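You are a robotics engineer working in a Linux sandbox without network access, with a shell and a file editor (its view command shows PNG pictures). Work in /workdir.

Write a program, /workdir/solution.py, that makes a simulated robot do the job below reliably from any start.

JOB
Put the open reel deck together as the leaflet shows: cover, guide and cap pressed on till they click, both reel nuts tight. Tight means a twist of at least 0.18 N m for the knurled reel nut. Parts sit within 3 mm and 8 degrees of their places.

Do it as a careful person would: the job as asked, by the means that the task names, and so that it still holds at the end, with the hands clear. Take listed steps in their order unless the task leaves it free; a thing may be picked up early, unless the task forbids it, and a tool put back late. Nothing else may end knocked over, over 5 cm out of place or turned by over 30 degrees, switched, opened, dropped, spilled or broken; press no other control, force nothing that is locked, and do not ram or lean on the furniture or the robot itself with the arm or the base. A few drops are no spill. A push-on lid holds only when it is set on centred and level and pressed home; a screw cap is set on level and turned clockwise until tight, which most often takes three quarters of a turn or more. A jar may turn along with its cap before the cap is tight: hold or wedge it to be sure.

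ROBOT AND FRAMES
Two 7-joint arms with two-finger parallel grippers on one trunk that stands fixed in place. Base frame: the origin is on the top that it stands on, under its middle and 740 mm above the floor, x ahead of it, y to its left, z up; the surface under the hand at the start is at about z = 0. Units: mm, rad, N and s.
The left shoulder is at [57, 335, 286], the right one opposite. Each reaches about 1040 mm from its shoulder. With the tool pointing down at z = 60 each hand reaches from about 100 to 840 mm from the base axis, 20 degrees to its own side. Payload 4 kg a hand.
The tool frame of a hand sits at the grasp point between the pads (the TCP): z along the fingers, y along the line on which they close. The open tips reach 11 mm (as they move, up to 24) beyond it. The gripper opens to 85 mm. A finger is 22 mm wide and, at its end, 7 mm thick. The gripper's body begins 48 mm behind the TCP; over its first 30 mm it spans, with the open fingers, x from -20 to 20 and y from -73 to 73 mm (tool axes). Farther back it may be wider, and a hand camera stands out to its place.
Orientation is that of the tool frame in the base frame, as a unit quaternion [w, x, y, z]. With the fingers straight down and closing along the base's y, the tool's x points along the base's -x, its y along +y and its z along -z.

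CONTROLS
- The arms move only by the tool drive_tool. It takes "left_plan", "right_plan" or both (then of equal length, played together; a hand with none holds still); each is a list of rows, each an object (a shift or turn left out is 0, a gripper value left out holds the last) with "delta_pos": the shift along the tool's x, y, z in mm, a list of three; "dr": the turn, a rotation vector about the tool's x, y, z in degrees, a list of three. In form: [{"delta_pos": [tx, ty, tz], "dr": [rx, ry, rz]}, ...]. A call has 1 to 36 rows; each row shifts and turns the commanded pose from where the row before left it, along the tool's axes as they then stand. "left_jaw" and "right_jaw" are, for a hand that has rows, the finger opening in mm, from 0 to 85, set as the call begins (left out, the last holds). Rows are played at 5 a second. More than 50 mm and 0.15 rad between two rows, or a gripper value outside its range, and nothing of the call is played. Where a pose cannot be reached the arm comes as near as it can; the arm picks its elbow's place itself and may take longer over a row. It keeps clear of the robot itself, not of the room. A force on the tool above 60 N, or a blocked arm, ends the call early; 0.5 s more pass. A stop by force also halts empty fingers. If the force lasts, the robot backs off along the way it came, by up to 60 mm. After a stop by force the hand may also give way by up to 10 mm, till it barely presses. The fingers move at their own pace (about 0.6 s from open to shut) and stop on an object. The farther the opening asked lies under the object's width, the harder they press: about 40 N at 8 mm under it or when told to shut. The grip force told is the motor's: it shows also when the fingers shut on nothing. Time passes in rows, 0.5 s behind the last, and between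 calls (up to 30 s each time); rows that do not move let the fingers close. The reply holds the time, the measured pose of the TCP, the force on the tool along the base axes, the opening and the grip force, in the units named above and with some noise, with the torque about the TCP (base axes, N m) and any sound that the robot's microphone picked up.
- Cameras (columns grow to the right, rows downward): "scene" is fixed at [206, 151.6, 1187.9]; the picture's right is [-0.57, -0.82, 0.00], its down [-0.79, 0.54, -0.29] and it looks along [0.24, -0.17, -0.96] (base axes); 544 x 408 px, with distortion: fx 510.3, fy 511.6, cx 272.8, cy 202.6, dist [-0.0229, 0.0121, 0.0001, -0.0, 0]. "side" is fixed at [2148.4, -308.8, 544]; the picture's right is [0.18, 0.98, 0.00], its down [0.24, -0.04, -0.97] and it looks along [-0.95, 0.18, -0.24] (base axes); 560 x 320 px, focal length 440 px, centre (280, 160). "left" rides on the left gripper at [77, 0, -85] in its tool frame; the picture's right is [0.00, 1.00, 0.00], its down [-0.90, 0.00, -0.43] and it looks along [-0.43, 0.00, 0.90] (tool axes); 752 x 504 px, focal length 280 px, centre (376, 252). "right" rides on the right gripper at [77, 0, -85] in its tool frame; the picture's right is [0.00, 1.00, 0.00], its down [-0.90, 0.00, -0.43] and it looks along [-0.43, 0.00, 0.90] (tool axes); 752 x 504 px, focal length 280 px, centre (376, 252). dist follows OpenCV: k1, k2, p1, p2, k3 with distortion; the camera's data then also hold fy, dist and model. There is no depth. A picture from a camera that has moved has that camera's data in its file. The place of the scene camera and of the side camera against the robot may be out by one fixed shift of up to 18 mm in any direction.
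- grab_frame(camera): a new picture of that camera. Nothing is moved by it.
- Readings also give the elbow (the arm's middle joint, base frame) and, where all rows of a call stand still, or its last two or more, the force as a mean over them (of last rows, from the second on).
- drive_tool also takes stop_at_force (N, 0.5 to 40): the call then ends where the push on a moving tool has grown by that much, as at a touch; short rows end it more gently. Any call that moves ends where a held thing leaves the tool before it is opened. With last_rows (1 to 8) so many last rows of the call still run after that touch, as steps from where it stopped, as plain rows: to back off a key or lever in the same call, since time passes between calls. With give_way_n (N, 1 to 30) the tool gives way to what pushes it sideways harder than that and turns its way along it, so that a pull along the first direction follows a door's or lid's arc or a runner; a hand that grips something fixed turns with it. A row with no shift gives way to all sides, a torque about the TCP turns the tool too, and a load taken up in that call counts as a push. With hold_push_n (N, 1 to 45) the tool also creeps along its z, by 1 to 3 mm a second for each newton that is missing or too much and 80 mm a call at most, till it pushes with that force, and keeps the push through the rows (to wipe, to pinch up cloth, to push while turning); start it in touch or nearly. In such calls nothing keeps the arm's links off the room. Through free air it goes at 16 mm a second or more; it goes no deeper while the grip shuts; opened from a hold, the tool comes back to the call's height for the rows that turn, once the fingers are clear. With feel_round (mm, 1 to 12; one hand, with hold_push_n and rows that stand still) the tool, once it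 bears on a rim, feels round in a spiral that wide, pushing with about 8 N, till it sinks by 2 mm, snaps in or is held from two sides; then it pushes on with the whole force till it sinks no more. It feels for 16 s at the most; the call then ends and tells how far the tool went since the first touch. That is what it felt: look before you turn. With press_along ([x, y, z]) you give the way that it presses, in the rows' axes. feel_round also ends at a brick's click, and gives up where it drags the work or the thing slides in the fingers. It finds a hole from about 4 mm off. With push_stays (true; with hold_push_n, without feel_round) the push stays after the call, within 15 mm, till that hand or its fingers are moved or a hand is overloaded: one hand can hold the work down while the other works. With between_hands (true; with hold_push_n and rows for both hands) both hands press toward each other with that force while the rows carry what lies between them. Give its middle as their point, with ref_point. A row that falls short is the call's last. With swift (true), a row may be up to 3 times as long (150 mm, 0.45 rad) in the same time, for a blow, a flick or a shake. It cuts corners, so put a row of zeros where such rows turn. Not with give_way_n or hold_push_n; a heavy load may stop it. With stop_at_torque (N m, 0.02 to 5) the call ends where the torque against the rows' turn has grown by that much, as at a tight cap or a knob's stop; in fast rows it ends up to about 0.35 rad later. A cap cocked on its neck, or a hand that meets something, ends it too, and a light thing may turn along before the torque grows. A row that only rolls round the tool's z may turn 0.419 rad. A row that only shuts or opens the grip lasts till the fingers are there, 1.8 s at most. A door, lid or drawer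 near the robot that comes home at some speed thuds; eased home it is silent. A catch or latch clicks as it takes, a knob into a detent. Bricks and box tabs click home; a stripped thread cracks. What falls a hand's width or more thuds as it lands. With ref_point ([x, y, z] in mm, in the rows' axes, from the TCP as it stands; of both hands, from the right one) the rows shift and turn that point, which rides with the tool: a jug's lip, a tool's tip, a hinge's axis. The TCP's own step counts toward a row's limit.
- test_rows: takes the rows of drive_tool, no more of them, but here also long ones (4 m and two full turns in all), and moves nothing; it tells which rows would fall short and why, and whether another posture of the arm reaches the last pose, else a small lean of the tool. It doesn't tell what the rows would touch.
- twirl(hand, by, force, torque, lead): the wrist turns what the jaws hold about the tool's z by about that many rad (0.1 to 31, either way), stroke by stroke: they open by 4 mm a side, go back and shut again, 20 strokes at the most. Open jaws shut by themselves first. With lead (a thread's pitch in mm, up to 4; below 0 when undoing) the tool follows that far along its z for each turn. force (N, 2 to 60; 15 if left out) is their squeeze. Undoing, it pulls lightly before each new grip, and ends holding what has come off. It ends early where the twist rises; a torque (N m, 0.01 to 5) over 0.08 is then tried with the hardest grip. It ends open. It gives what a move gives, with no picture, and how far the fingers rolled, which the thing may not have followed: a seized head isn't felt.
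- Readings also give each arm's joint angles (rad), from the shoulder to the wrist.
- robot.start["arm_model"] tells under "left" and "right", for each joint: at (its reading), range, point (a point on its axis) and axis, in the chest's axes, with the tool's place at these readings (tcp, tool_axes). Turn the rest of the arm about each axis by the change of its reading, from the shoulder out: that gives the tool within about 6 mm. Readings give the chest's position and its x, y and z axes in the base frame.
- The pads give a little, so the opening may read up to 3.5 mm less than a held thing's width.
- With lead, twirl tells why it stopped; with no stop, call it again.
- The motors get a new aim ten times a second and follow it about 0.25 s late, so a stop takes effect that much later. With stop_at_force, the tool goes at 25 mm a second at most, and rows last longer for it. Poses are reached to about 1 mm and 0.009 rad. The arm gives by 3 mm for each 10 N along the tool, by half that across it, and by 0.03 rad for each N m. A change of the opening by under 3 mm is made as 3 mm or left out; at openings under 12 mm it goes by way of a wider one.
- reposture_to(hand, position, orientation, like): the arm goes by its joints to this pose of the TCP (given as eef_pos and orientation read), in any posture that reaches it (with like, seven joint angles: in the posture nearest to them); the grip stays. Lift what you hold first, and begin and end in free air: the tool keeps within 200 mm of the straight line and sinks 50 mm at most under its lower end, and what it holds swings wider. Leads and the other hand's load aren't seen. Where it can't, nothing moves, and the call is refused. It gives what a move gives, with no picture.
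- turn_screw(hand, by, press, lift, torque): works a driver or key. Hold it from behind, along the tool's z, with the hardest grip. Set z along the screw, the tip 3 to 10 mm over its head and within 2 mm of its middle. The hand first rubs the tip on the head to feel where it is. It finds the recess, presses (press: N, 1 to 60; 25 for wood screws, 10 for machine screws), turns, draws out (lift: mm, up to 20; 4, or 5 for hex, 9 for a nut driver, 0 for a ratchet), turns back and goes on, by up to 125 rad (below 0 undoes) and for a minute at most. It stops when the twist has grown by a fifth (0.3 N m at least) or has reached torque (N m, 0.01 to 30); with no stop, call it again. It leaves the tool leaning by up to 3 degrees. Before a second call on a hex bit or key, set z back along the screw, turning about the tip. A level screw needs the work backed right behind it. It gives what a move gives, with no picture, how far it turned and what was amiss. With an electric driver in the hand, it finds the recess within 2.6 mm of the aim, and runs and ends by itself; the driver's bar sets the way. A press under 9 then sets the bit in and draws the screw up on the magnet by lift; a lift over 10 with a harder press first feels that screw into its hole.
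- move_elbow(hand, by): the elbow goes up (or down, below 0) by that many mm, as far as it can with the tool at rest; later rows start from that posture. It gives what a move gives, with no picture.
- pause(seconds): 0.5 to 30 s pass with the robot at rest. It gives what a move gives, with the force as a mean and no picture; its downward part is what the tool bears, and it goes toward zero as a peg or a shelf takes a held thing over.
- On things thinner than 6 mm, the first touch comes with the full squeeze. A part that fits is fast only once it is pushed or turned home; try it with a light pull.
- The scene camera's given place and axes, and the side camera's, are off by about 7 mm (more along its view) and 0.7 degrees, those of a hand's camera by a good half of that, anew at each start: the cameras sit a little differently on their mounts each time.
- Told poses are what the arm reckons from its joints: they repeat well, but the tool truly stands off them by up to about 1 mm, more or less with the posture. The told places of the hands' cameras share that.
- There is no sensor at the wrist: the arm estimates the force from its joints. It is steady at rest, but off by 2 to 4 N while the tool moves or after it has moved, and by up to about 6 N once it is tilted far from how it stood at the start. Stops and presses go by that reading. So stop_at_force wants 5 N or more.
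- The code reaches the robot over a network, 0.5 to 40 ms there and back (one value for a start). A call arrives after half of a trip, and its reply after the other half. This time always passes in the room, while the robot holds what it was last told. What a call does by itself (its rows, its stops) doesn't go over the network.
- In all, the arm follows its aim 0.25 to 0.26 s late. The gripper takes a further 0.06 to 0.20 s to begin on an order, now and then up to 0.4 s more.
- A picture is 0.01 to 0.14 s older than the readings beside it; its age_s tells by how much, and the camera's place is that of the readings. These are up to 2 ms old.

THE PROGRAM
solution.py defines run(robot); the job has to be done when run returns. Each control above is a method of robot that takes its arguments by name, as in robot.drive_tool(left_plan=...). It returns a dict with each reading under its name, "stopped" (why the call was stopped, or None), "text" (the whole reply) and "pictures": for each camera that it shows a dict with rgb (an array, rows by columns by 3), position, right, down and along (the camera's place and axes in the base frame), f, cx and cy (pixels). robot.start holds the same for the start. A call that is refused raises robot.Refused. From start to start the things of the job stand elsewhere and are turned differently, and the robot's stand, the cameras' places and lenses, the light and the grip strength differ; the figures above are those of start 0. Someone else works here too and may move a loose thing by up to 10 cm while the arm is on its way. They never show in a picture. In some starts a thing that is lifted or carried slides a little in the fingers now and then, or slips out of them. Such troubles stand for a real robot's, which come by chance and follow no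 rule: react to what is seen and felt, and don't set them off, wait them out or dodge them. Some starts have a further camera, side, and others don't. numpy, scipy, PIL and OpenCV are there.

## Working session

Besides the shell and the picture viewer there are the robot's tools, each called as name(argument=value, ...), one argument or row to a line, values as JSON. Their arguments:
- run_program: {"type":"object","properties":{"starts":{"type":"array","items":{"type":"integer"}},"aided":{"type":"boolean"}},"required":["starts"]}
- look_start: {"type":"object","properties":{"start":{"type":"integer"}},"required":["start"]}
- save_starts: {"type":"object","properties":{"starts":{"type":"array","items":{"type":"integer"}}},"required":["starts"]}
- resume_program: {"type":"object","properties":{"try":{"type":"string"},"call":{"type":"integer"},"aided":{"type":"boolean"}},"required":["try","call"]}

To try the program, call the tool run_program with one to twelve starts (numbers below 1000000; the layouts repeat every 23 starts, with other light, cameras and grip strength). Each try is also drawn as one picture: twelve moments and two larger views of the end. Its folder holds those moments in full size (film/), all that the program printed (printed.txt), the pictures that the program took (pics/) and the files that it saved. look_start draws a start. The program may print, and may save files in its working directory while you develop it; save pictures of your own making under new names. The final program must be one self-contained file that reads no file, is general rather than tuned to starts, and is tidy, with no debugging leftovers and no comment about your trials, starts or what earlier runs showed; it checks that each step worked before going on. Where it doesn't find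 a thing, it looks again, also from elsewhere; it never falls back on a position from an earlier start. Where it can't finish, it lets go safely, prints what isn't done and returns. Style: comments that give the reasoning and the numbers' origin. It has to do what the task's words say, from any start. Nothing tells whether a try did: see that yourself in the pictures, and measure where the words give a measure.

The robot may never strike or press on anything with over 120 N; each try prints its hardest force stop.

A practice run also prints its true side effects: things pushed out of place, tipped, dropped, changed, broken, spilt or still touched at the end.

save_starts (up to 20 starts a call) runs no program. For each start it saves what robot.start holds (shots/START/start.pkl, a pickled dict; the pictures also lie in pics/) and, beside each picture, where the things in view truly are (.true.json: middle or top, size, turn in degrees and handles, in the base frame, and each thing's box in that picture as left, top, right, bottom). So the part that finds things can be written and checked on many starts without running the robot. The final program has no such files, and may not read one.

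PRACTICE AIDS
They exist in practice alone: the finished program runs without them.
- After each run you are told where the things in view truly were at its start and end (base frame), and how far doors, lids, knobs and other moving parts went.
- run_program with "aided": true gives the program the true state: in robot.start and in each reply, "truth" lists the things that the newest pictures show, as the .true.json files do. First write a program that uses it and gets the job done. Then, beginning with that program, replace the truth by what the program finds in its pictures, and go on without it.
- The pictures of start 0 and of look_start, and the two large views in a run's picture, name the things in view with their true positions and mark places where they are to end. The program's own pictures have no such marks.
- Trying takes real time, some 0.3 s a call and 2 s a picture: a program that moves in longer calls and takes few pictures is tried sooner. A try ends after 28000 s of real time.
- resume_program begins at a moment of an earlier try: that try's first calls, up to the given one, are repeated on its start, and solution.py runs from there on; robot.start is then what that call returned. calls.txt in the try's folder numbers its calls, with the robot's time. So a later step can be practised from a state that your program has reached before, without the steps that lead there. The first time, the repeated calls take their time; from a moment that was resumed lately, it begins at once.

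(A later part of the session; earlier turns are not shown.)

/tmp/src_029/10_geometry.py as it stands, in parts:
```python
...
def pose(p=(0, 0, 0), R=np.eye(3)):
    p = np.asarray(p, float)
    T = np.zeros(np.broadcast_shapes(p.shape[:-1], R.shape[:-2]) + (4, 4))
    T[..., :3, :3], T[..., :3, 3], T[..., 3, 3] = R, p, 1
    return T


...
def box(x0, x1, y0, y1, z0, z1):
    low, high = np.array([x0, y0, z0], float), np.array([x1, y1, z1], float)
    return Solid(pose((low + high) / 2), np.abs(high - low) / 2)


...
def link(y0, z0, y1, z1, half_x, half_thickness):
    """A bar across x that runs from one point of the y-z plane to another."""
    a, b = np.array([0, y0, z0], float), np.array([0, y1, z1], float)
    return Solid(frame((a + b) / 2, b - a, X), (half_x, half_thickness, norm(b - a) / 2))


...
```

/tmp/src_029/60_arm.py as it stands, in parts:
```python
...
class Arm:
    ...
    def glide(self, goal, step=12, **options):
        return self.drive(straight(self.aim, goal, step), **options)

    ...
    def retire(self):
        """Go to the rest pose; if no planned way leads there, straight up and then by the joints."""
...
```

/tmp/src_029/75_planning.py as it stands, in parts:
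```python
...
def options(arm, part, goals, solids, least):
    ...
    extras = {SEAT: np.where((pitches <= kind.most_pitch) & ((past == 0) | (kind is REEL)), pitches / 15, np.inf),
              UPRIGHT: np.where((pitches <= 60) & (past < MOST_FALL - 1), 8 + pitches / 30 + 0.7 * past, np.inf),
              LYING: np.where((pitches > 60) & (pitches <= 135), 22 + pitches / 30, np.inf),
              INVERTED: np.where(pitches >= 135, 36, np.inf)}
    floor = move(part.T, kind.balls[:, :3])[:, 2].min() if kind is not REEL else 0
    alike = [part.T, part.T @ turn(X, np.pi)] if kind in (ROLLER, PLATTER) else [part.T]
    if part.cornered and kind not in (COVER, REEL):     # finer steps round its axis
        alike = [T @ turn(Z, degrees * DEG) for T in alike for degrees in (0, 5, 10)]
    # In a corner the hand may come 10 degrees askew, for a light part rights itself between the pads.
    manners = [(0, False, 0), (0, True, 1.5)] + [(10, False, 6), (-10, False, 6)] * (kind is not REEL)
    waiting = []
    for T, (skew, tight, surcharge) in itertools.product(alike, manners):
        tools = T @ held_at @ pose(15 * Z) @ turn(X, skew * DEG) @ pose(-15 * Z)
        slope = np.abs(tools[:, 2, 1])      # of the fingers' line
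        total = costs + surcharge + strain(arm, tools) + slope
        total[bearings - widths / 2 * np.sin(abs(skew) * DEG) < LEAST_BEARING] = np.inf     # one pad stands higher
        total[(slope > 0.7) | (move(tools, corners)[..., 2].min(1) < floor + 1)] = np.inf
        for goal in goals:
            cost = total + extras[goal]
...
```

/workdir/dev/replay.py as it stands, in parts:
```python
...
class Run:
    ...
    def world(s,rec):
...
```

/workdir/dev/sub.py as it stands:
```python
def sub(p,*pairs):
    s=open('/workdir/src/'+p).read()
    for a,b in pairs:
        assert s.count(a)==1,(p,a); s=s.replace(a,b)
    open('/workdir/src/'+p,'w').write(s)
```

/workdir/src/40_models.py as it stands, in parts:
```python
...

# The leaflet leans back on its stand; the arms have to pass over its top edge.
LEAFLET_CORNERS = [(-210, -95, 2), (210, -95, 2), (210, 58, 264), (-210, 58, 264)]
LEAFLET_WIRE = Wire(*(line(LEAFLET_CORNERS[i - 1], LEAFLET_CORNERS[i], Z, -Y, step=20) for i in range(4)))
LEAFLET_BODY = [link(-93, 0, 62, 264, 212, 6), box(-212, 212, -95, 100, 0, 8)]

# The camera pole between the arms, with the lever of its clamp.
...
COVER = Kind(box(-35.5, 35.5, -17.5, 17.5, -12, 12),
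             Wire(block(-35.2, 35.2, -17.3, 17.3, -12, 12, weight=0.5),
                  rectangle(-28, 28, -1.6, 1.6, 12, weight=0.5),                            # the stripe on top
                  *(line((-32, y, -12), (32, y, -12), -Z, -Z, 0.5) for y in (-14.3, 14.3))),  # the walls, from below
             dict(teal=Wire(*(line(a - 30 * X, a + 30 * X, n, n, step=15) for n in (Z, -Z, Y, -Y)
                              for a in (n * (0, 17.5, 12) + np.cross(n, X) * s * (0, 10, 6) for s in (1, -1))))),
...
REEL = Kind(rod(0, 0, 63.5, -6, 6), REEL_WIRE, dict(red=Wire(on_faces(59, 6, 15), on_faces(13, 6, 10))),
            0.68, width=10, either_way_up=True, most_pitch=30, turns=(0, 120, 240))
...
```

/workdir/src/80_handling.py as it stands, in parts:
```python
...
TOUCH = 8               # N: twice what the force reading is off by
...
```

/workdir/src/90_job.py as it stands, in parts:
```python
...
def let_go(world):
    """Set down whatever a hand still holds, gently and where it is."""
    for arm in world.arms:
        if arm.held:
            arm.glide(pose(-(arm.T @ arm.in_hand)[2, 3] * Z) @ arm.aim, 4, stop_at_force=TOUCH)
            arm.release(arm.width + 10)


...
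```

View /workdir/v/a.png

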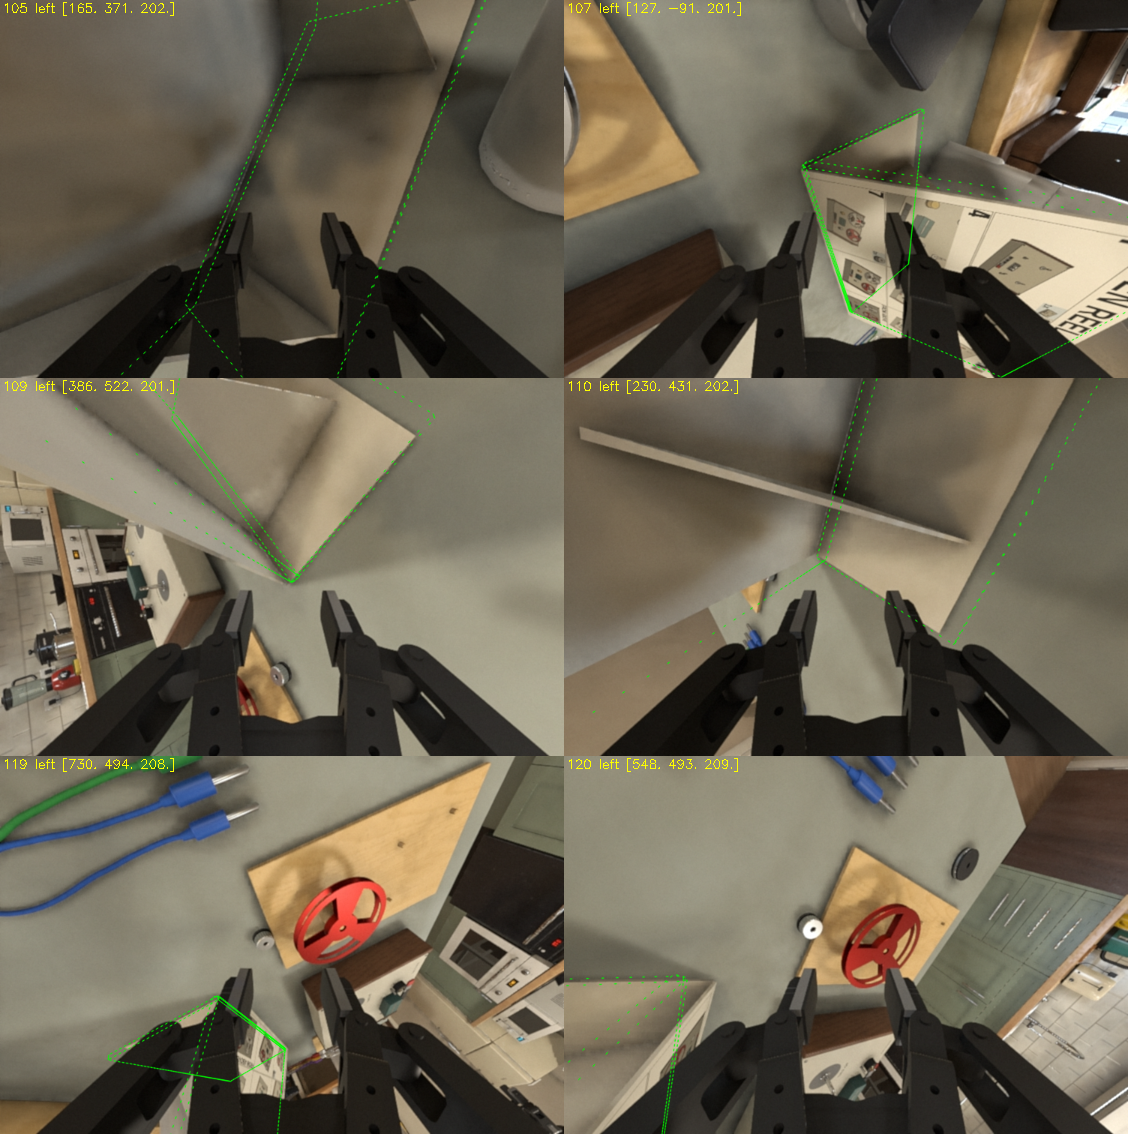

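```bash
cd /workdir; cat > /tmp/e.py <<'EOF'
exec(open('dev/sub.py').read())
sub('40_models.py',
("""# The leaflet leans back on its stand; the arms have to pass over its top edge.""","""# The leaflet leans back on a stand with a foot and struts; the arms have to pass over its top edge."""),
("""LEAFLET_BODY = [link(-93, 0, 62, 264, 212, 6), box(-212, 212, -95, 100, 0, 8)]
""","""LEAFLET_BODY = [link(-93, 0, 62, 264, 212, 6), box(-212, 212, -95, 100, 0, 8),
                box(-212, 212, -5, 90, 0, 150), link(62, 255, 95, 0, 212, 6)]
"""))
sub('75_planning.py',
("""    # In a corner the hand may come 10 degrees askew, for a light part rights itself between the pads.
    manners = [(0, False, 0), (0, True, 1.5)] + [(10, False, 6), (-10, False, 6)] * (kind is not REEL)
""","""    # In a corner the hand may come 10 degrees askew, for a small part rights itself between the pads.
    manners = [(0, False, 0), (0, True, 1.5)]
    if kind is not REEL:
        manners += [(skew, False, 14 if kind is COVER else 6) for skew in (10, -10)]
"""))
sub('90_job.py',
("""        if arm.held:
            arm.glide(pose(-(arm.T @ arm.in_hand)[2, 3] * Z) @ arm.aim, 4, stop_at_force=TOUCH)
""","""        if arm.held:
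            with contextlib.suppress(Trouble):
                arm.glide(pose(-(arm.T @ arm.in_hand)[2, 3] * Z) @ arm.aim, 4, stop_at_force=TOUCH)
"""),
("""    for arm in world.arms:
        arm.retire()
    missing""","""    for arm in world.arms:
        with contextlib.suppress(Trouble):
            arm.retire()
    missing"""))
EOF
python3 /tmp/e.py; python3 dev/build.py; python3 dev/lint.py; python3 dev/build.py dev/trace.py; cat > dev/digest.sh <<'EOF'
#!/bin/bash
# unusual events of a batch
for d in /workdir/runs/$1_start*; do [ -f $d/log.txt ] || continue; o=$(sed -n '/survey missing/,$p' $d/log.txt | grep -E "missing \['|False|STOP|heard|trying|NOT|None$|drag" | grep -v "held thing left" | cut -c1-150); [ -n "$o" ] && echo "== ${d##*/}" && echo "$o"; done
EOF
chmod +x dev/digest.sh; dev/digest.sh 032
```

```text
2136 lines
unused def run
undefined set()
2219 lines
== 032_start207
the tape guide left the fingers; trying again
supply platter: right None
supply platter: left None
supply platter: right None
  last look False [0. 0. 0.] true-est [-1.1  1.2 -0.3] tilt 0 t782 #74
the silver reel has been moved; trying again
  twirl [0.3 0.1 3.4] F [ 0.6  1.1 -1.8] 12.566 None
  twirl [-0.5  0.8  1.9] F [-1.1 -1.7 -0.4] 12.566 None
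  twirl [-0.   0.  -0.5] F [1.3 0.8 1. ] 12.566 None
  twirl [0.9 0.9 4.4] F [ 1.6 -1.1  1. ] 12.566 None
  twirl [1.1 0.5 2.6] F [ 1.4 -0.7  0.4] 12.566 None
  twirl [ 0.6  1.1 -0.2] F [ 0.7 -0.6  0. ] 12.566 None
== 032_start208
  twirl [0.  0.  5.8] F [-0.2  0.6 -1.5] 12.566 None
  twirl [-0. -0.  2.] F [ 1.   0.2 -1. ] 12.566 None
  twirl [ 0.  -0.2  1.6] F [0.7 1.2 0. ] 12.566 None
  twirl [-0.1  0.6  5.2] F [ 0.7  1.9 -1.3] 12.566 None
  twirl [-0.1  0.3  2.7] F [ 0.7  0.8 -1.2] 12.566 None
  twirl [-0.1  0.1  1.1] F [ 0.2  1.4 -1. ] 12.566 None
== 032_start209
survey missing ['take-up nut'] t186 #22 cpu 86
the head cover left the fingers; trying again
the head cover left the fingers; trying again
roller cap: right None
  last look False [0. 0. 0.] true-est [-68.7  15.   -0.8] tilt 0 t643 #65
  inspect r supply platter False [0.06] n3 true-est [-68.7  15.   -0.8] tilt 0 t661 #68
the supply platter has been moved; trying again
supply platter: right None
supply platter: left None
the take-up platter left the fingers; trying again
  twirl [-0.1  5.1  4. ] F [-1.9 -0.9 -0.2] 12.566 None
  twirl [-0.   5.2  1.7] F [-0.5 -0.5 -2.6] 12.566 None
  twirl [-0.   5.8  0.3] F [ 0.3 -2.3 -0.3] 12.566 None
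  inspect r take-up nut False [0.3] n2 true-est [  1.2   2.6 -17.8] tilt 0 t1268 #113
  twirl [0.4 1.1 6.3] F [ 1.4  0.  -0.8] 12.566 None
  twirl [1.3 1.  4.1] F [ 0.   1.1 -0.2] 12.566 None
  twirl [1.1 1.1 1.9] F [-0.4 -1.5 -0.7] 12.566 None
== 032_start210
head cover: right None
  twirl [-1.2  0.1  3.9] F [-0.2  0.6  0. ] 12.566 None
  twirl [-1.4 -0.1  2.4] F [-0.1  0.7 -1. ] 12.566 None
  twirl [-1.9  0.1 -1. ] F [-0.4  1.   0.1] 12.566 None
  twirl [-0.9 -0.2  1. ] F [ 0.5 -0.2  0.5] 0.995 None
  twirl [ 0.3 -0.2  6. ] F [-1.7 -0.3  0.4] 12.566 None
  twirl [ 0.2 -0.4  4.1] F [-1.5 -0.7 -0.9] 12.566 None
  twirl [ 0.1 -0.9  2.3] F [-1.8  0.4 -0.7] 12.566 None
== 032_start211
  twirl [-1.3  0.9  4.4] F [-2.8 -1.1 -2.3] 12.566 None
  twirl [-1.   0.8  2. ] F [-1.6 -0.6 -1.8] 12.566 None
  twirl [-0.8  0.8 -0.2] F [-2.3 -1.3 -0.4] 12.566 None
  twirl [-0.3  0.2  6.4] F [ 1.3 -1.2  3.6] 12.566 None
  twirl [ 0.  -0.2  2.7] F [ 0.9 -1.7  1.1] 12.566 None
== 032_start212
  twirl [ 0.2 -1.6  5.1] F [ 0.1  0.1 -0.2] 12.566 None
  twirl [ 0.2 -1.9  3.1] F [-0.5  2.2  0.1] 12.566 None
  twirl [-0.1 -1.6  0.8] F [0.6 2.3 0. ] 12.566 None
  twirl [-1.5 -2.   1.6] F [ 0.   2.2 -0.6] 0.995 None
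  twirl [ 0.5 -0.6  4.9] F [-0.5 -0.1  1.2] 12.566 None
  twirl [ 0.5 -0.4  2.4] F [-0.1 -1.  -0.2] 12.566 None
  twirl [ 0.2  0.2 -1. ] F [-0.7 -0.7 -0.5] 12.566 None
  twirl [1.3 0.8 1.7] F [-0.4  0.2 -0.6] 0.995 None
== 032_start213
   ['heard: thud'] t352 #36
the tape guide left the fingers; trying again
  twirl [-0.2  0.4  4.8] F [ 0.5 -0.1  0. ] 12.566 None
  twirl [-0.2  0.5  3.3] F [-1.9  1.1  0.1] 12.566 None
  twirl [-0.4  0.5  0.7] F [-2.8 -1.4  0.5] 12.566 None
take-up nut: right None
  twirl [ 0.4 -0.5  4.4] F [-0.3 -1.9 -1.8] 12.566 None
  twirl [ 0.3 -1.   3.5] F [ 0.2 -0.3  0. ] 12.566 None
  twirl [ 0.4 -0.5  0.4] F [ 1.  -3.1 -0.8] 12.566 None
== 032_start214
the head cover left the fingers; trying again
the head cover left the fingers; trying again
the pinch roller left the fingers; trying again
tape guide: right None
tape guide: left None
  twirl [ 1.4 -0.   6.5] F [-0.4  0.  -0.7] 12.566 None
  twirl [0.4 0.3 4. ] F [ 0.2 -0.9 -0.7] 12.566 None
  twirl [0.7 0.2 2.5] F [0.2 0.5 0.3] 12.566 None
  twirl [ 0.1 -0.3  5.1] F [ 1.1  0.1 -0.1] 12.566 None
  twirl [-0.2  0.2  4. ] F [ 1.2 -0.5 -0.3] 12.566 None
  twirl [ 0.1 -0.3  1.2] F [ 0.2  0.3 -0.5] 12.566 None
== 032_start215
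  twirl [0.5 1.8 5.3] F [0.5 1.2 0.8] 12.566 None
  twirl [0.7 1.5 2.8] F [0.3 1.1 0. ] 12.566 None
  twirl [0.3 1.6 1.5] F [ 1.3  1.3 -0.1] 12.566 None
  twirl [-1.  -0.1  5.1] F [-1.   0.   0.4] 12.566 None
  twirl [-1.   0.   4.6] F [ 0.6 -0.2 -0.1] 12.566 None
  twirl [-0.6 -0.5  0. ] F [-0.3 -0.6  2. ] 12.566 None
== 032_start216
  twirl [-1.1 -0.1  4.5] F [-1.7  0.4  1.7] 12.566 None
  twirl [-1.5  0.4  2.7] F [ 0.  -1.9  0.1] 12.566 None
  twirl [-0.6 -0.2 -0.2] F [-1.  -1.4  0.7] 12.566 None
  twirl [-0.1  1.7  4.9] F [-1.6 -0.2 -1.4] 12.566 None
  twirl [-0.1  0.8  2.6] F [-1.2  0.3 -0.3] 12.566 None
  twirl [-0.1  1.2  0.6] F [-1.9  0.4 -2.5] 12.566 None
== 032_start83
roller cap: right None
  twirl [ 5.5 -0.8  4.8] F [-1.   0.4 -0.7] 12.566 None
  twirl [ 6.5 -0.8  4.3] F [-0.2  0.  -1.4] 12.566 None
  twirl [ 6.  -1.1  0.8] F [ 0.2 -1.1 -0.8] 12.566 None
  twirl [-0.4  0.7  5.7] F [-0.2  0.1 -0.8] 12.566 None
  twirl [-0.2  0.7  4. ] F [ 0.4 -0.1  0.1] 12.566 None
  twirl [0.2 0.2 1.5] F [ 0.5 -0.3 -0.2] 12.566 None
== 032_start94
survey missing ['take-up nut'] t184 #22 cpu 87
the head cover left the fingers; trying again
  twirl [0.7 6.1 2.8] F [ 0.   0.1 -0.2] 12.566 None
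  twirl [0.9 5.5 1.7] F [-0.3 -1.1 -1.2] 12.566 None
  twirl [ 1.1  5.7 -0.2] F [-1.5 -1.3 -1. ] 12.566 None
  twirl [-4.6 -0.1 -0.5] F [ 0.4  0.6 -0.9] 0.995 None
  inspect r take-up nut False [0.29] n2 true-est [  1.9   3.5 -17.7] tilt 0 t1047 #92
  inspect r take-up nut False [0.31] n2 true-est [ -3.9   0.4 -18. ] tilt 0 t1094 #98
  twirl [ 0.  -2.1  3.2] F [ 1.4 -1.7  2.7] 12.566 None
  twirl [ 0.4 -2.3  1.8] F [-0.3  0.   1.7] 12.566 None
  twirl [ 0.5 -2.3  0.3] F [-0.5  0.2  0. ] 12.566 None
```

run_program(
  starts=[300,301,302,303,304,305,306,307,308,309,310,311],
  aided=true,
)

```text
start 300: the program ran to its end; ended at 1322 s after 422 calls; force stops 0; side effects: none; picture: runs/033_start300/film.png
truly, at the start (base frame, mm): open reel deck middle [448.0, -15.0, 53.0], turned 51.0 degrees; reel platter middle [168.0, -337.0, 15.0], turned 156.0 degrees; silver tape reel middle [167.0, -203.0, 50.0], turned 29.0 degrees; reel platter middle [586.0, 311.0, 16.0], turned 44.0 degrees; empty red reel middle [606.0, 242.0, 50.0], turned 66.0 degrees; rubber pinch roller middle [720.0, 86.0, 16.0], turned 38.0 degrees; knurled reel nut middle [95.0, -251.0, 18.0], turned 133.0 degrees; knurled reel nut middle [847.0, 245.0, 9.0], turned 77.0 degrees; roller cap middle [415.0, -279.0, 7.0], turned 55.0 degrees; brass tape guide middle [272.0, -409.0, 18.0], turned 83.0 degrees; head cover middle [721.0, 277.0, 19.0], turned -24.0 degrees; blue synth lead middle [588.0, 498.0, 2.0]; green synth lead middle [621.0, 530.0, 2.0]; white synth lead middle [653.0, 563.0, 2.0]; reel board middle [223.0, -253.0, 27.0], turned 49.0 degrees; blue synth plug middle [661.0, 407.0, 7.0], turned 45.0 degrees
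truly, at the end (base frame, mm): open reel deck middle [448.0, -15.0, 53.0], turned 51.0 degrees; reel platter middle [361.0, -47.0, 77.0], turned 77.0 degrees; silver tape reel middle [361.0, -47.0, 90.0], turned 50.0 degrees; reel platter middle [462.0, 78.0, 77.0], turned 72.0 degrees; empty red reel middle [461.0, 78.0, 90.0], turned 171.0 degrees; rubber pinch roller middle [548.0, 4.0, 77.0], turned 173.0 degrees; knurled reel nut middle [361.0, -47.0, 104.0], turned -136.0 degrees; knurled reel nut middle [461.0, 78.0, 104.0], turned -153.0 degrees; roller cap middle [549.0, 5.0, 91.0], turned 8.0 degrees; brass tape guide middle [440.0, -117.0, 79.0], turned 83.0 degrees; head cover middle [491.0, -49.0, 80.0], turned -129.0 degrees; blue synth lead middle [588.0, 498.0, 2.0]; green synth lead middle [621.0, 530.0, 2.0]; white synth lead middle [653.0, 563.0, 2.0]; blue synth plug middle [661.0, 407.0, 7.0], turned 45.0 degrees; blue synth plug middle [679.0, 425.0, 7.0], turned 45.0 degrees
The deck is put together.
cpu 112 pics 91

start 301: the program ran to its end; ended at 1333 s after 406 calls; force stops 0; side effects: none; picture: runs/033_start301/film.png
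truly, at the start (base frame, mm): open reel deck middle [465.0, 3.0, 53.0], turned 44.0 degrees; reel platter middle [313.0, -191.0, 16.0], turned 88.0 degrees; silver tape reel middle [195.0, -171.0, 50.0], turned 25.0 degrees; reel platter middle [871.0, 291.0, 7.0], turned 100.0 degrees; empty red reel middle [654.0, 279.0, 50.0], turned 65.0 degrees; rubber pinch roller middle [631.0, 175.0, 16.0], turned -170.0 degrees; knurled reel nut middle [474.0, -233.0, 9.0], turned 110.0 degrees; knurled reel nut middle [584.0, 342.0, 9.0], turned 19.0 degrees; roller cap middle [232.0, -339.0, 16.0], turned 135.0 degrees; brass tape guide middle [281.0, -429.0, 9.0], turned -169.0 degrees; head cover middle [810.0, 140.0, 21.0], turned -156.0 degrees; reel deck leaflet middle [237.0, 261.0, 133.0], turned 49.0 degrees; reel board middle [248.0, -224.0, 27.0], turned 45.0 degrees
truly, at the end (base frame, mm): open reel deck middle [465.0, 3.0, 53.0], turned 44.0 degrees; reel platter middle [374.0, -18.0, 77.0], turned 101.0 degrees; silver tape reel middle [373.0, -18.0, 90.0], turned 165.0 degrees; reel platter middle [489.0, 92.0, 77.0], turned 105.0 degrees; empty red reel middle [490.0, 93.0, 90.0], turned 163.0 degrees; rubber pinch roller middle [566.0, 10.0, 77.0], turned -47.0 degrees; knurled reel nut middle [489.0, 93.0, 104.0], turned -163.0 degrees; knurled reel nut middle [374.0, -18.0, 104.0], turned 3.0 degrees; roller cap middle [567.0, 9.0, 91.0], turned 134.0 degrees; brass tape guide middle [444.0, -98.0, 79.0], turned -79.0 degrees; head cover middle [503.0, -37.0, 80.0], turned 44.0 degrees; reel deck leaflet middle [237.0, 261.0, 133.0], turned 49.0 degrees; blue synth lead middle [624.0, 533.0, 2.0]; green synth lead middle [656.0, 566.0, 2.0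]
The deck is put together.
cpu 142 pics 98

start 302: the program ran to its end; ended at 1233 s after 384 calls; force stops 0; side effects: none; picture: runs/033_start302/film.png
truly, at the start (base frame, mm): open reel deck middle [487.0, 19.0, 53.0], turned 47.0 degrees; reel platter middle [309.0, -377.0, 16.0], turned 117.0 degrees; silver tape reel middle [246.0, -168.0, 50.0], turned 21.0 degrees; reel platter middle [638.0, 183.0, 16.0], turned 31.0 degrees; empty red reel middle [647.0, 283.0, 50.0], turned 64.0 degrees; rubber pinch roller middle [590.0, 347.0, 13.0], turned 9.0 degrees; knurled reel nut middle [425.0, -233.0, 18.0], turned 41.0 degrees; knurled reel nut middle [779.0, 372.0, 9.0], turned 45.0 degrees; roller cap middle [279.0, -93.0, 16.0], turned -13.0 degrees; brass tape guide middle [375.0, -213.0, 18.0], turned -171.0 degrees; head cover middle [883.0, 243.0, 12.0], turned -50.0 degrees; reel deck leaflet middle [232.0, 254.0, 133.0], turned 44.0 degrees; reel board middle [296.0, -225.0, 27.0], turned 41.0 degrees; roller board middle [699.0, 229.0, 27.0], turned 44.0 degrees
truly, at the end (base frame, mm): open reel deck middle [487.0, 19.0, 53.0], turned 47.0 degrees; reel platter middle [397.0, -6.0, 77.0], turned 167.0 degrees; silver tape reel middle [397.0, -6.0, 90.0], turned 166.0 degrees; reel platter middle [507.0, 110.0, 77.0], turned 108.0 degrees; empty red reel middle [507.0, 111.0, 90.0], turned 165.0 degrees; rubber pinch roller middle [588.0, 31.0, 77.0], turned 48.0 degrees; knurled reel nut middle [397.0, -6.0, 104.0], turned 46.0 degrees; knurled reel nut middle [507.0, 110.0, 104.0], turned 85.0 degrees; roller cap middle [588.0, 31.0, 91.0], turned 51.0 degrees; brass tape guide middle [470.0, -82.0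, 79.0], turned -158.0 degrees; head cover middle [527.0, -19.0, 80.0], turned 47.0 degrees; blue synth lead middle [624.0, 533.0, 2.0]; reel deck leaflet middle [232.0, 254.0, 133.0], turned 44.0 degrees; green synth lead middle [656.0, 566.0, 2.0]
The deck is put together.
cpu 110 pics 86

start 303: the program ran to its end; ended at 1395 s after 464 calls; force stops 0; side effects: none; picture: runs/033_start303/film.png
truly, at the start (base frame, mm): open reel deck middle [489.0, -1.0, 53.0], turned 36.0 degrees; reel platter middle [203.0, -321.0, 12.0], turned 162.0 degrees; silver tape reel middle [209.0, -171.0, 50.0], turned 27.0 degrees; reel platter middle [808.0, 286.0, 12.0], turned 31.0 degrees; empty red reel middle [651.0, 281.0, 50.0], turned 64.0 degrees; rubber pinch roller middle [559.0, 295.0, 16.0], turned -18.0 degrees; knurled reel nut middle [300.0, -162.0, 18.0], turned 92.0 degrees; knurled reel nut middle [877.0, 216.0, 9.0], turned -105.0 degrees; roller cap middle [410.0, -274.0, 16.0], turned -65.0 degrees; brass tape guide middle [254.0, -91.0, 18.0], turned -49.0 degrees; head cover middle [686.0, 172.0, 21.0], turned -160.0 degrees; reel board middle [264.0, -222.0, 27.0], turned 47.0 degrees; blue synth lead middle [624.0, 533.0, 2.0]; green synth lead middle [656.0, 566.0, 2.0]; white synth lead middle [689.0, 598.0, 2.0]; blue synth plug middle [697.0, 442.0, 7.0], turned 45.0 degrees
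truly, at the end (base frame, mm): open reel deck middle [489.0, -1.0, 53.0], turned 36.0 degrees; reel platter middle [396.0, -9.0, 77.0], turned 31.0 degrees; silver tape reel middle [396.0, -9.0, 90.0], turned 156.0 degrees; reel platter middle [525.0, 85.0, 77.0], turned 175.0 degrees; empty red reel middle [526.0, 85.0, 90.0], turned 156.0 degrees; rubber pinch roller middle [590.0, -8.0, 77.0], turned -24.0 degrees; knurled reel nut middle [396.0, -9.0, 104.0], turned 11.0 degrees; knurled reel nut middle [525.0, 85.0, 104.0], turned -54.0 degrees; roller cap middle [591.0, -8.0, 91.0], turned 73.0 degrees; brass tape guide middle [454.0, -98.0, 79.0], turned 55.0 degrees; head cover middle [521.0, -45.0, 80.0], turned -144.0 degrees; reel deck leaflet middle [256.0, 258.0, 133.0], turned 46.0 degrees; blue synth lead middle [624.0, 533.0, 2.0]; green synth lead middle [656.0, 566.0, 2.0]
the fingers did not shut properly on the tape guide; trying again
the tape guide is not where it was; trying again
there is no way to put the supply platter down; trying again
there is no way to put the supply platter down; trying again
there is no way to put the supply platter down; trying again
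there is no way to put the supply platter down; trying again
The deck is put together.
cpu 126 pics 109

start 304: the program ran to its end; ended at 1204 s after 366 calls; force stops 0; side effects: none; picture: runs/033_start304/film.png
truly, at the start (base frame, mm): open reel deck middle [489.0, -10.0, 53.0], turned 49.0 degrees; reel platter middle [249.0, -311.0, 16.0], turned -136.0 degrees; silver tape reel middle [222.0, -155.0, 50.0], turned 21.0 degrees; reel platter middle [792.0, 378.0, 7.0], turned 60.0 degrees; empty red reel middle [627.0, 276.0, 50.0], turned 63.0 degrees; rubber pinch roller middle [897.0, 218.0, 7.0], turned 49.0 degrees; knurled reel nut middle [313.0, -393.0, 14.0], turned -93.0 degrees; knurled reel nut middle [755.0, 227.0, 18.0], turned -102.0 degrees; roller cap middle [188.0, -367.0, 7.0], turned 53.0 degrees; brass tape guide middle [402.0, -240.0, 18.0], turned 37.0 degrees; head cover middle [709.0, 337.0, 20.0], turned 70.0 degrees; reel deck leaflet middle [234.0, 249.0, 133.0], turned 48.0 degrees; reel board middle [271.0, -212.0, 27.0], turned 41.0 degrees
truly, at the end (base frame, mm): open reel deck middle [489.0, -10.0, 53.0], turned 49.0 degrees; reel platter middle [400.0, -39.0, 77.0], turned -118.0 degrees; silver tape reel middle [400.0, -39.0, 90.0], turned 49.0 degrees; reel platter middle [505.0, 81.0, 77.0], turned 80.0 degrees; empty red reel middle [506.0, 81.0, 90.0], turned 48.0 degrees; rubber pinch roller middle [590.0, 5.0, 77.0], turned 71.0 degrees; knurled reel nut middle [400.0, -39.0, 104.0], turned 172.0 degrees; knurled reel nut middle [505.0, 81.0, 104.0], turned 28.0 degrees; roller cap middle [590.0, 5.0, 91.0], turned 46.0 degrees; brass tape guide middle [476.0, -113.0,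 79.0], turned -168.0 degrees; head cover middle [530.0, -47.0, 80.0], turned -131.0 degrees; blue synth lead middle [624.0, 533.0, 2.0]; reel deck leaflet middle [234.0, 249.0, 133.0], turned 48.0 degrees; green synth lead middle [656.0, 566.0, 2.0]
The deck is put together.
cpu 111 pics 83

start 305: the program ran to its end; ended at 1321 s after 430 calls; force stops 0; side effects: none; picture: runs/033_start305/film.png
truly, at the start (base frame, mm): open reel deck middle [482.0, 22.0, 53.0], turned 40.0 degrees; reel platter middle [328.0, -298.0, 16.0], turned 58.0 degrees; silver tape reel middle [246.0, -165.0, 50.0], turned 19.0 degrees; reel platter middle [770.0, 263.0, 16.0], turned 168.0 degrees; empty red reel middle [650.0, 271.0, 50.0], turned 67.0 degrees; rubber pinch roller middle [775.0, 129.0, 16.0], turned 64.0 degrees; knurled reel nut middle [269.0, -100.0, 18.0], turned -56.0 degrees; knurled reel nut middle [850.0, 355.0, 9.0], turned 58.0 degrees; roller cap middle [326.0, -384.0, 16.0], turned -142.0 degrees; brass tape guide middle [403.0, -183.0, 12.0], turned -53.0 degrees; head cover middle [673.0, 160.0, 21.0], turned 96.0 degrees; reel deck leaflet middle [263.0, 244.0, 133.0], turned 57.0 degrees; reel board middle [293.0, -223.0, 27.0], turned 39.0 degrees
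truly, at the end (base frame, mm): open reel deck middle [482.0, 22.0, 53.0], turned 40.0 degrees; reel platter middle [390.0, 8.0, 77.0], turned 131.0 degrees; silver tape reel middle [390.0, 8.0, 90.0], turned 160.0 degrees; reel platter middle [513.0, 110.0, 77.0], turned -80.0 degrees; empty red reel middle [513.0, 110.0, 90.0], turned 40.0 degrees; rubber pinch roller middle [585.0, 21.0, 77.0], turned 34.0 degrees; knurled reel nut middle [390.0, 8.0, 104.0], turned -90.0 degrees; knurled reel nut middle [513.0, 110.0, 104.0], turned -11.0 degrees; roller cap middle [584.0, 21.0, 91.0], turned -179.0 degrees; brass tape guide middle [454.0, -77.0, 79.0], turned 158.0 degrees; head cover middle [517.0, -20.0, 80.0], turned -140.0 degrees; reel deck leaflet middle [263.0, 244.0, 133.0], turned 57.0 degrees; blue synth lead middle [624.0, 533.0, 2.0]; green synth lead middle [656.0, 566.0, 2.0]
The deck is put together.
cpu 115 pics 94

start 306: the program ran to its end; ended at 1330 s after 423 calls; force stops 0; side effects: none; picture: runs/033_start306/film.png
truly, at the start (base frame, mm): open reel deck middle [501.0, 5.0, 53.0], turned 49.0 degrees; reel platter middle [325.0, -209.0, 16.0], turned 36.0 degrees; silver tape reel middle [229.0, -130.0, 50.0], turned 23.0 degrees; reel platter middle [775.0, 324.0, 13.0], turned -122.0 degrees; empty red reel middle [647.0, 299.0, 50.0], turned 63.0 degrees; rubber pinch roller middle [800.0, 129.0, 16.0], turned -14.0 degrees; knurled reel nut middle [380.0, -315.0, 14.0], turned -3.0 degrees; knurled reel nut middle [758.0, 52.0, 9.0], turned 126.0 degrees; roller cap middle [147.0, -179.0, 16.0], turned -120.0 degrees; brass tape guide middle [260.0, -86.0, 18.0], turned -83.0 degrees; head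 cover middle [634.0, 393.0, 21.0], turned 161.0 degrees; reel deck leaflet middle [258.0, 229.0, 133.0], turned 47.0 degrees; reel board middle [280.0, -186.0, 27.0], turned 43.0 degrees; roller board middle [698.0, 245.0, 27.0], turned 43.0 degrees
truly, at the end (base frame, mm): open reel deck middle [501.0, 5.0, 53.0], turned 49.0 degrees; reel platter middle [412.0, -24.0, 77.0], turned -119.0 degrees; silver tape reel middle [412.0, -24.0, 90.0], turned 49.0 degrees; reel platter middle [517.0, 97.0, 77.0], turned -168.0 degrees; empty red reel middle [517.0, 97.0, 90.0], turned 169.0 degrees; rubber pinch roller middle [601.0, 21.0, 77.0], turned 162.0 degrees; knurled reel nut middle [413.0, -24.0, 104.0], turned -127.0 degrees; knurled reel nut middle [517.0, 97.0, 104.0], turned 113.0 degrees; roller cap middle [602.0, 21.0, 91.0], turned -10.0 degrees; brass tape guide middle [490.0, -97.0, 79.0], turned 61.0 degrees; head cover middle [543.0, -31.0, 80.0], turned 49.0 degrees; blue synth lead middle [624.0, 533.0, 2.0]; reel deck leaflet middle [258.0, 229.0, 133.0], turned 47.0 degrees; green synth lead middle [656.0, 566.0, 2.0]
the silver reel left the fingers; trying again
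The deck is put together.
cpu 113 pics 94

start 307: the program ran to its end; ended at 1152 s after 354 calls; force stops 0; side effects: none; picture: runs/033_start307/film.png
truly, at the start (base frame, mm): open reel deck middle [484.0, 4.0, 53.0], turned 40.0 degrees; reel platter middle [296.0, -259.0, 16.0], turned 179.0 degrees; silver tape reel middle [213.0, -178.0, 50.0], turned 29.0 degrees; reel platter middle [787.0, 376.0, 7.0], turned -123.0 degrees; empty red reel middle [632.0, 274.0, 50.0], turned 66.0 degrees; rubber pinch roller middle [788.0, 119.0, 16.0], turned 49.0 degrees; knurled reel nut middle [364.0, -336.0, 18.0], turned -144.0 degrees; knurled reel nut middle [596.0, 202.0, 18.0], turned 148.0 degrees; roller cap middle [377.0, -237.0, 16.0], turned 69.0 degrees; brass tape guide middle [233.0, -87.0, 18.0], turned -70.0 degrees; head cover middle [601.0, 360.0, 21.0], turned -29.0 degrees; reel deck leaflet middle [263.0, 262.0, 133.0], turned 52.0 degrees; reel board middle [269.0, -228.0, 27.0], turned 49.0 degrees; roller board middle [686.0, 221.0, 27.0], turned 46.0 degrees
truly, at the end (base frame, mm): open reel deck middle [484.0, 4.0, 53.0], turned 40.0 degrees; reel platter middle [392.0, -11.0, 77.0], turned 46.0 degrees; silver tape reel middle [392.0, -11.0, 90.0], turned 160.0 degrees; reel platter middle [515.0, 92.0, 77.0], turned -30.0 degrees; empty red reel middle [515.0, 92.0, 90.0], turned 159.0 degrees; rubber pinch roller middle [586.0, 3.0, 77.0], turned 17.0 degrees; knurled reel nut middle [392.0, -11.0, 104.0], turned -155.0 degrees; knurled reel nut middle [514.0, 92.0, 104.0], turned 50.0 degrees; roller cap middle [586.0, 3.0, 91.0], turned 139.0 degrees; brass tape guide middle [456.0, -95.0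, 79.0], turned 46.0 degrees; head cover middle [519.0, -38.0, 80.0], turned 40.0 degrees; reel deck leaflet middle [263.0, 262.0, 133.0], turned 52.0 degrees; blue synth lead middle [624.0, 533.0, 2.0]; green synth lead middle [656.0, 566.0, 2.0]
The deck is put together.
cpu 100 pics 81

start 308: the program ran to its end; ended at 1263 s after 400 calls; force stops 0; side effects: none; picture: runs/033_start308/film.png
truly, at the start (base frame, mm): open reel deck middle [472.0, 13.0, 53.0], turned 51.0 degrees; reel platter middle [158.0, -296.0, 7.0], turned 161.0 degrees; silver tape reel middle [216.0, -159.0, 50.0], turned 25.0 degrees; reel platter middle [655.0, 376.0, 16.0], turned 30.0 degrees; empty red reel middle [663.0, 291.0, 50.0], turned 67.0 degrees; rubber pinch roller middle [703.0, 131.0, 16.0], turned -9.0 degrees; knurled reel nut middle [125.0, -126.0, 14.0], turned 119.0 degrees; knurled reel nut middle [554.0, 233.0, 9.0], turned -95.0 degrees; roller cap middle [378.0, -228.0, 16.0], turned 137.0 degrees; brass tape guide middle [200.0, -47.0, 14.0], turned -97.0 degrees; head cover middle [785.0, 79.0, 20.0], turned -45.0 degrees; reel deck leaflet middle [261.0, 236.0, 133.0], turned 42.0 degrees; roller board middle [718.0, 240.0, 27.0], turned 47.0 degrees; reel board middle [269.0, -212.0, 27.0], turned 45.0 degrees; blue synth plug middle [697.0, 442.0, 7.0], turned 45.0 degrees; blue synth plug middle [715.0, 460.0, 7.0], turned 45.0 degrees
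truly, at the end (base frame, mm): open reel deck middle [472.0, 12.0, 53.0], turned 51.0 degrees; reel platter middle [385.0, -20.0, 77.0], turned 72.0 degrees; silver tape reel middle [385.0, -21.0, 90.0], turned 51.0 degrees; reel platter middle [484.0, 105.0, 77.0], turned 99.0 degrees; empty red reel middle [484.0, 104.0, 90.0], turned 51.0 degrees; rubber pinch roller middle [572.0, 32.0, 77.0], turned -46.0 degrees; knurled reel nut middle [384.0, -20.0, 104.0], turned 111.0 degrees; knurled reel nut middle [484.0, 105.0, 104.0], turned 173.0 degrees; roller cap middle [572.0, 32.0, 91.0], turned -159.0 degrees; brass tape guide middle [464.0, -90.0, 79.0], turned -10.0 degrees; head cover middle [515.0, -22.0, 80.0], turned -129.0 degrees; blue synth lead middle [624.0, 533.0, 2.0]; reel deck leaflet middle [261.0, 236.0, 133.0], turned 42.0 degrees; green synth lead middle [656.0, 566.0, 2.0]
The deck is put together.
cpu 107 pics 91

start 309: the program ran to its end; ended at 1353 s after 435 calls; force stops 0; side effects: none; picture: runs/033_start309/film.png
truly, at the start (base frame, mm): open reel deck middle [477.0, 18.0, 53.0], turned 45.0 degrees; reel platter middle [219.0, -244.0, 16.0], turned 134.0 degrees; silver tape reel middle [211.0, -168.0, 50.0], turned 23.0 degrees; reel platter middle [750.0, 301.0, 16.0], turned -157.0 degrees; empty red reel middle [662.0, 297.0, 50.0], turned 61.0 degrees; rubber pinch roller middle [681.0, 166.0, 16.0], turned 148.0 degrees; knurled reel nut middle [337.0, -254.0, 18.0], turned 154.0 degrees; knurled reel nut middle [728.0, 29.0, 9.0], turned -28.0 degrees; roller cap middle [224.0, -69.0, 16.0], turned 157.0 degrees; brass tape guide middle [350.0, -147.0, 12.0], turned -58.0 degrees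; head cover middle [825.0, 121.0, 19.0], turned 116.0 degrees; reel deck leaflet middle [251.0, 240.0, 133.0], turned 42.0 degrees; reel board middle [262.0, -223.0, 27.0], turned 43.0 degrees; roller board middle [712.0, 240.0, 27.0], turned 41.0 degrees
truly, at the end (base frame, mm): open reel deck middle [477.0, 18.0, 53.0], turned 45.0 degrees; reel platter middle [387.0, -5.0, 77.0], turned 168.0 degrees; silver tape reel middle [387.0, -6.0, 90.0], turned 165.0 degrees; reel platter middle [499.0, 108.0, 77.0], turned -14.0 degrees; empty red reel middle [499.0, 108.0, 90.0], turned 45.0 degrees; rubber pinch roller middle [579.0, 26.0, 77.0], turned -92.0 degrees; knurled reel nut middle [387.0, -5.0, 104.0], turned 160.0 degrees; knurled reel nut middle [500.0, 108.0, 104.0], turned 66.0 degrees; roller cap middle [579.0, 26.0, 91.0], turned 68.0 degrees; brass tape guide middle [458.0, -84.0, 79.0], turned 73.0 degrees; head cover middle [516.0, -21.0, 80.0], turned -135.0 degrees; blue synth lead middle [624.0, 533.0, 2.0]; reel deck leaflet middle [251.0, 240.0, 133.0], turned 42.0 degrees; green synth lead middle [656.0, 566.0, 2.0]
The deck is put together.
cpu 113 pics 94

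start 310: the program ran to its end; ended at 1188 s after 359 calls; force stops 0; side effects: none; picture: runs/033_start310/film.png
truly, at the start (base frame, mm): open reel deck middle [474.0, -2.0, 53.0], turned 42.0 degrees; reel platter middle [341.0, -318.0, 16.0], turned 74.0 degrees; silver tape reel middle [206.0, -148.0, 50.0], turned 24.0 degrees; reel platter middle [834.0, 284.0, 7.0], turned 69.0 degrees; empty red reel middle [644.0, 277.0, 50.0], turned 64.0 degrees; rubber pinch roller middle [661.0, 372.0, 16.0], turned -28.0 degrees; knurled reel nut middle [204.0, -245.0, 18.0], turned 5.0 degrees; knurled reel nut middle [735.0, 207.0, 18.0], turned -38.0 degrees; roller cap middle [289.0, -426.0, 7.0], turned 132.0 degrees; brass tape guide middle [253.0, -403.0, 9.0], turned 157.0 degrees; head cover middle [594.0, 195.0, 21.0], turned 170.0 degrees; reel deck leaflet middle [253.0, 232.0, 133.0], turned 51.0 degrees; reel board middle [258.0, -202.0, 27.0], turned 44.0 degrees; roller board middle [696.0, 223.0, 27.0], turned 44.0 degrees
truly, at the end (base frame, mm): open reel deck middle [474.0, -2.0, 53.0], turned 42.0 degrees; reel platter middle [383.0, -20.0, 77.0], turned 72.0 degrees; silver tape reel middle [384.0, -20.0, 90.0], turned 162.0 degrees; reel platter middle [502.0, 87.0, 77.0], turned 37.0 degrees; empty red reel middle [502.0, 87.0, 90.0], turned 42.0 degrees; rubber pinch roller middle [576.0, 1.0, 77.0], turned 44.0 degrees; knurled reel nut middle [383.0, -20.0, 104.0], turned -89.0 degrees; knurled reel nut middle [502.0, 87.0, 104.0], turned 35.0 degrees; roller cap middle [577.0, 1.0, 91.0], turned 19.0 degrees; brass tape guide middle [450.0, -102.0, 79.0], turned -142.0 degrees; head cover middle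 [511.0, -43.0, 80.0], turned 42.0 degrees; blue synth lead middle [624.0, 533.0, 2.0]; reel deck leaflet middle [253.0, 232.0, 133.0], turned 51.0 degrees; green synth lead middle [656.0, 566.0, 2.0]
The deck is put together.
cpu 108 pics 85

start 311: the program ran to its end; ended at 1284 s after 398 calls; force stops 0; side effects: none; picture: runs/033_start311/film.png
truly, at the start (base frame, mm): open reel deck middle [504.0, 15.0, 53.0], turned 44.0 degrees; reel platter middle [166.0, -282.0, 15.0], turned 158.0 degrees; silver tape reel middle [198.0, -172.0, 50.0], turned 24.0 degrees; reel platter middle [898.0, 274.0, 7.0], turned 154.0 degrees; empty red reel middle [654.0, 279.0, 50.0], turned 65.0 degrees; rubber pinch roller middle [737.0, 294.0, 16.0], turned 145.0 degrees; knurled reel nut middle [439.0, -219.0, 9.0], turned -177.0 degrees; knurled reel nut middle [809.0, 348.0, 9.0], turned 168.0 degrees; roller cap middle [109.0, -151.0, 16.0], turned 50.0 degrees; brass tape guide middle [319.0, -373.0, 18.0], turned 178.0 degrees; head cover middle [633.0, 193.0, 21.0], turned 110.0 degrees; reel deck leaflet middle [234.0, 245.0, 133.0], turned 48.0 degrees; reel board middle [250.0, -226.0, 27.0], turned 44.0 degrees
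truly, at the end (base frame, mm): open reel deck middle [504.0, 15.0, 53.0], turned 44.0 degrees; reel platter middle [413.0, -6.0, 77.0], turned 63.0 degrees; silver tape reel middle [412.0, -5.0, 90.0], turned -76.0 degrees; reel platter middle [529.0, 105.0, 77.0], turned -59.0 degrees; empty red reel middle [529.0, 104.0, 90.0], turned 163.0 degrees; rubber pinch roller middle [605.0, 20.0, 77.0], turned -168.0 degrees; knurled reel nut middle [413.0, -6.0, 104.0], turned 155.0 degrees; knurled reel nut middle [529.0, 105.0, 104.0], turned 11.0 degrees; roller cap middle [606.0, 21.0, 91.0], turned -162.0 degrees; brass tape guide middle [482.0, -86.0, 79.0], turned -118.0 degrees; head cover middle [542.0, -25.0, 80.0], turned 44.0 degrees; blue synth lead middle [624.0, 533.0, 2.0]; reel deck leaflet middle [234.0, 245.0, 133.0], turned 48.0 degrees; green synth lead middle [656.0, 566.0, 2.0]
The deck is put together.
cpu 112 pics 89
```

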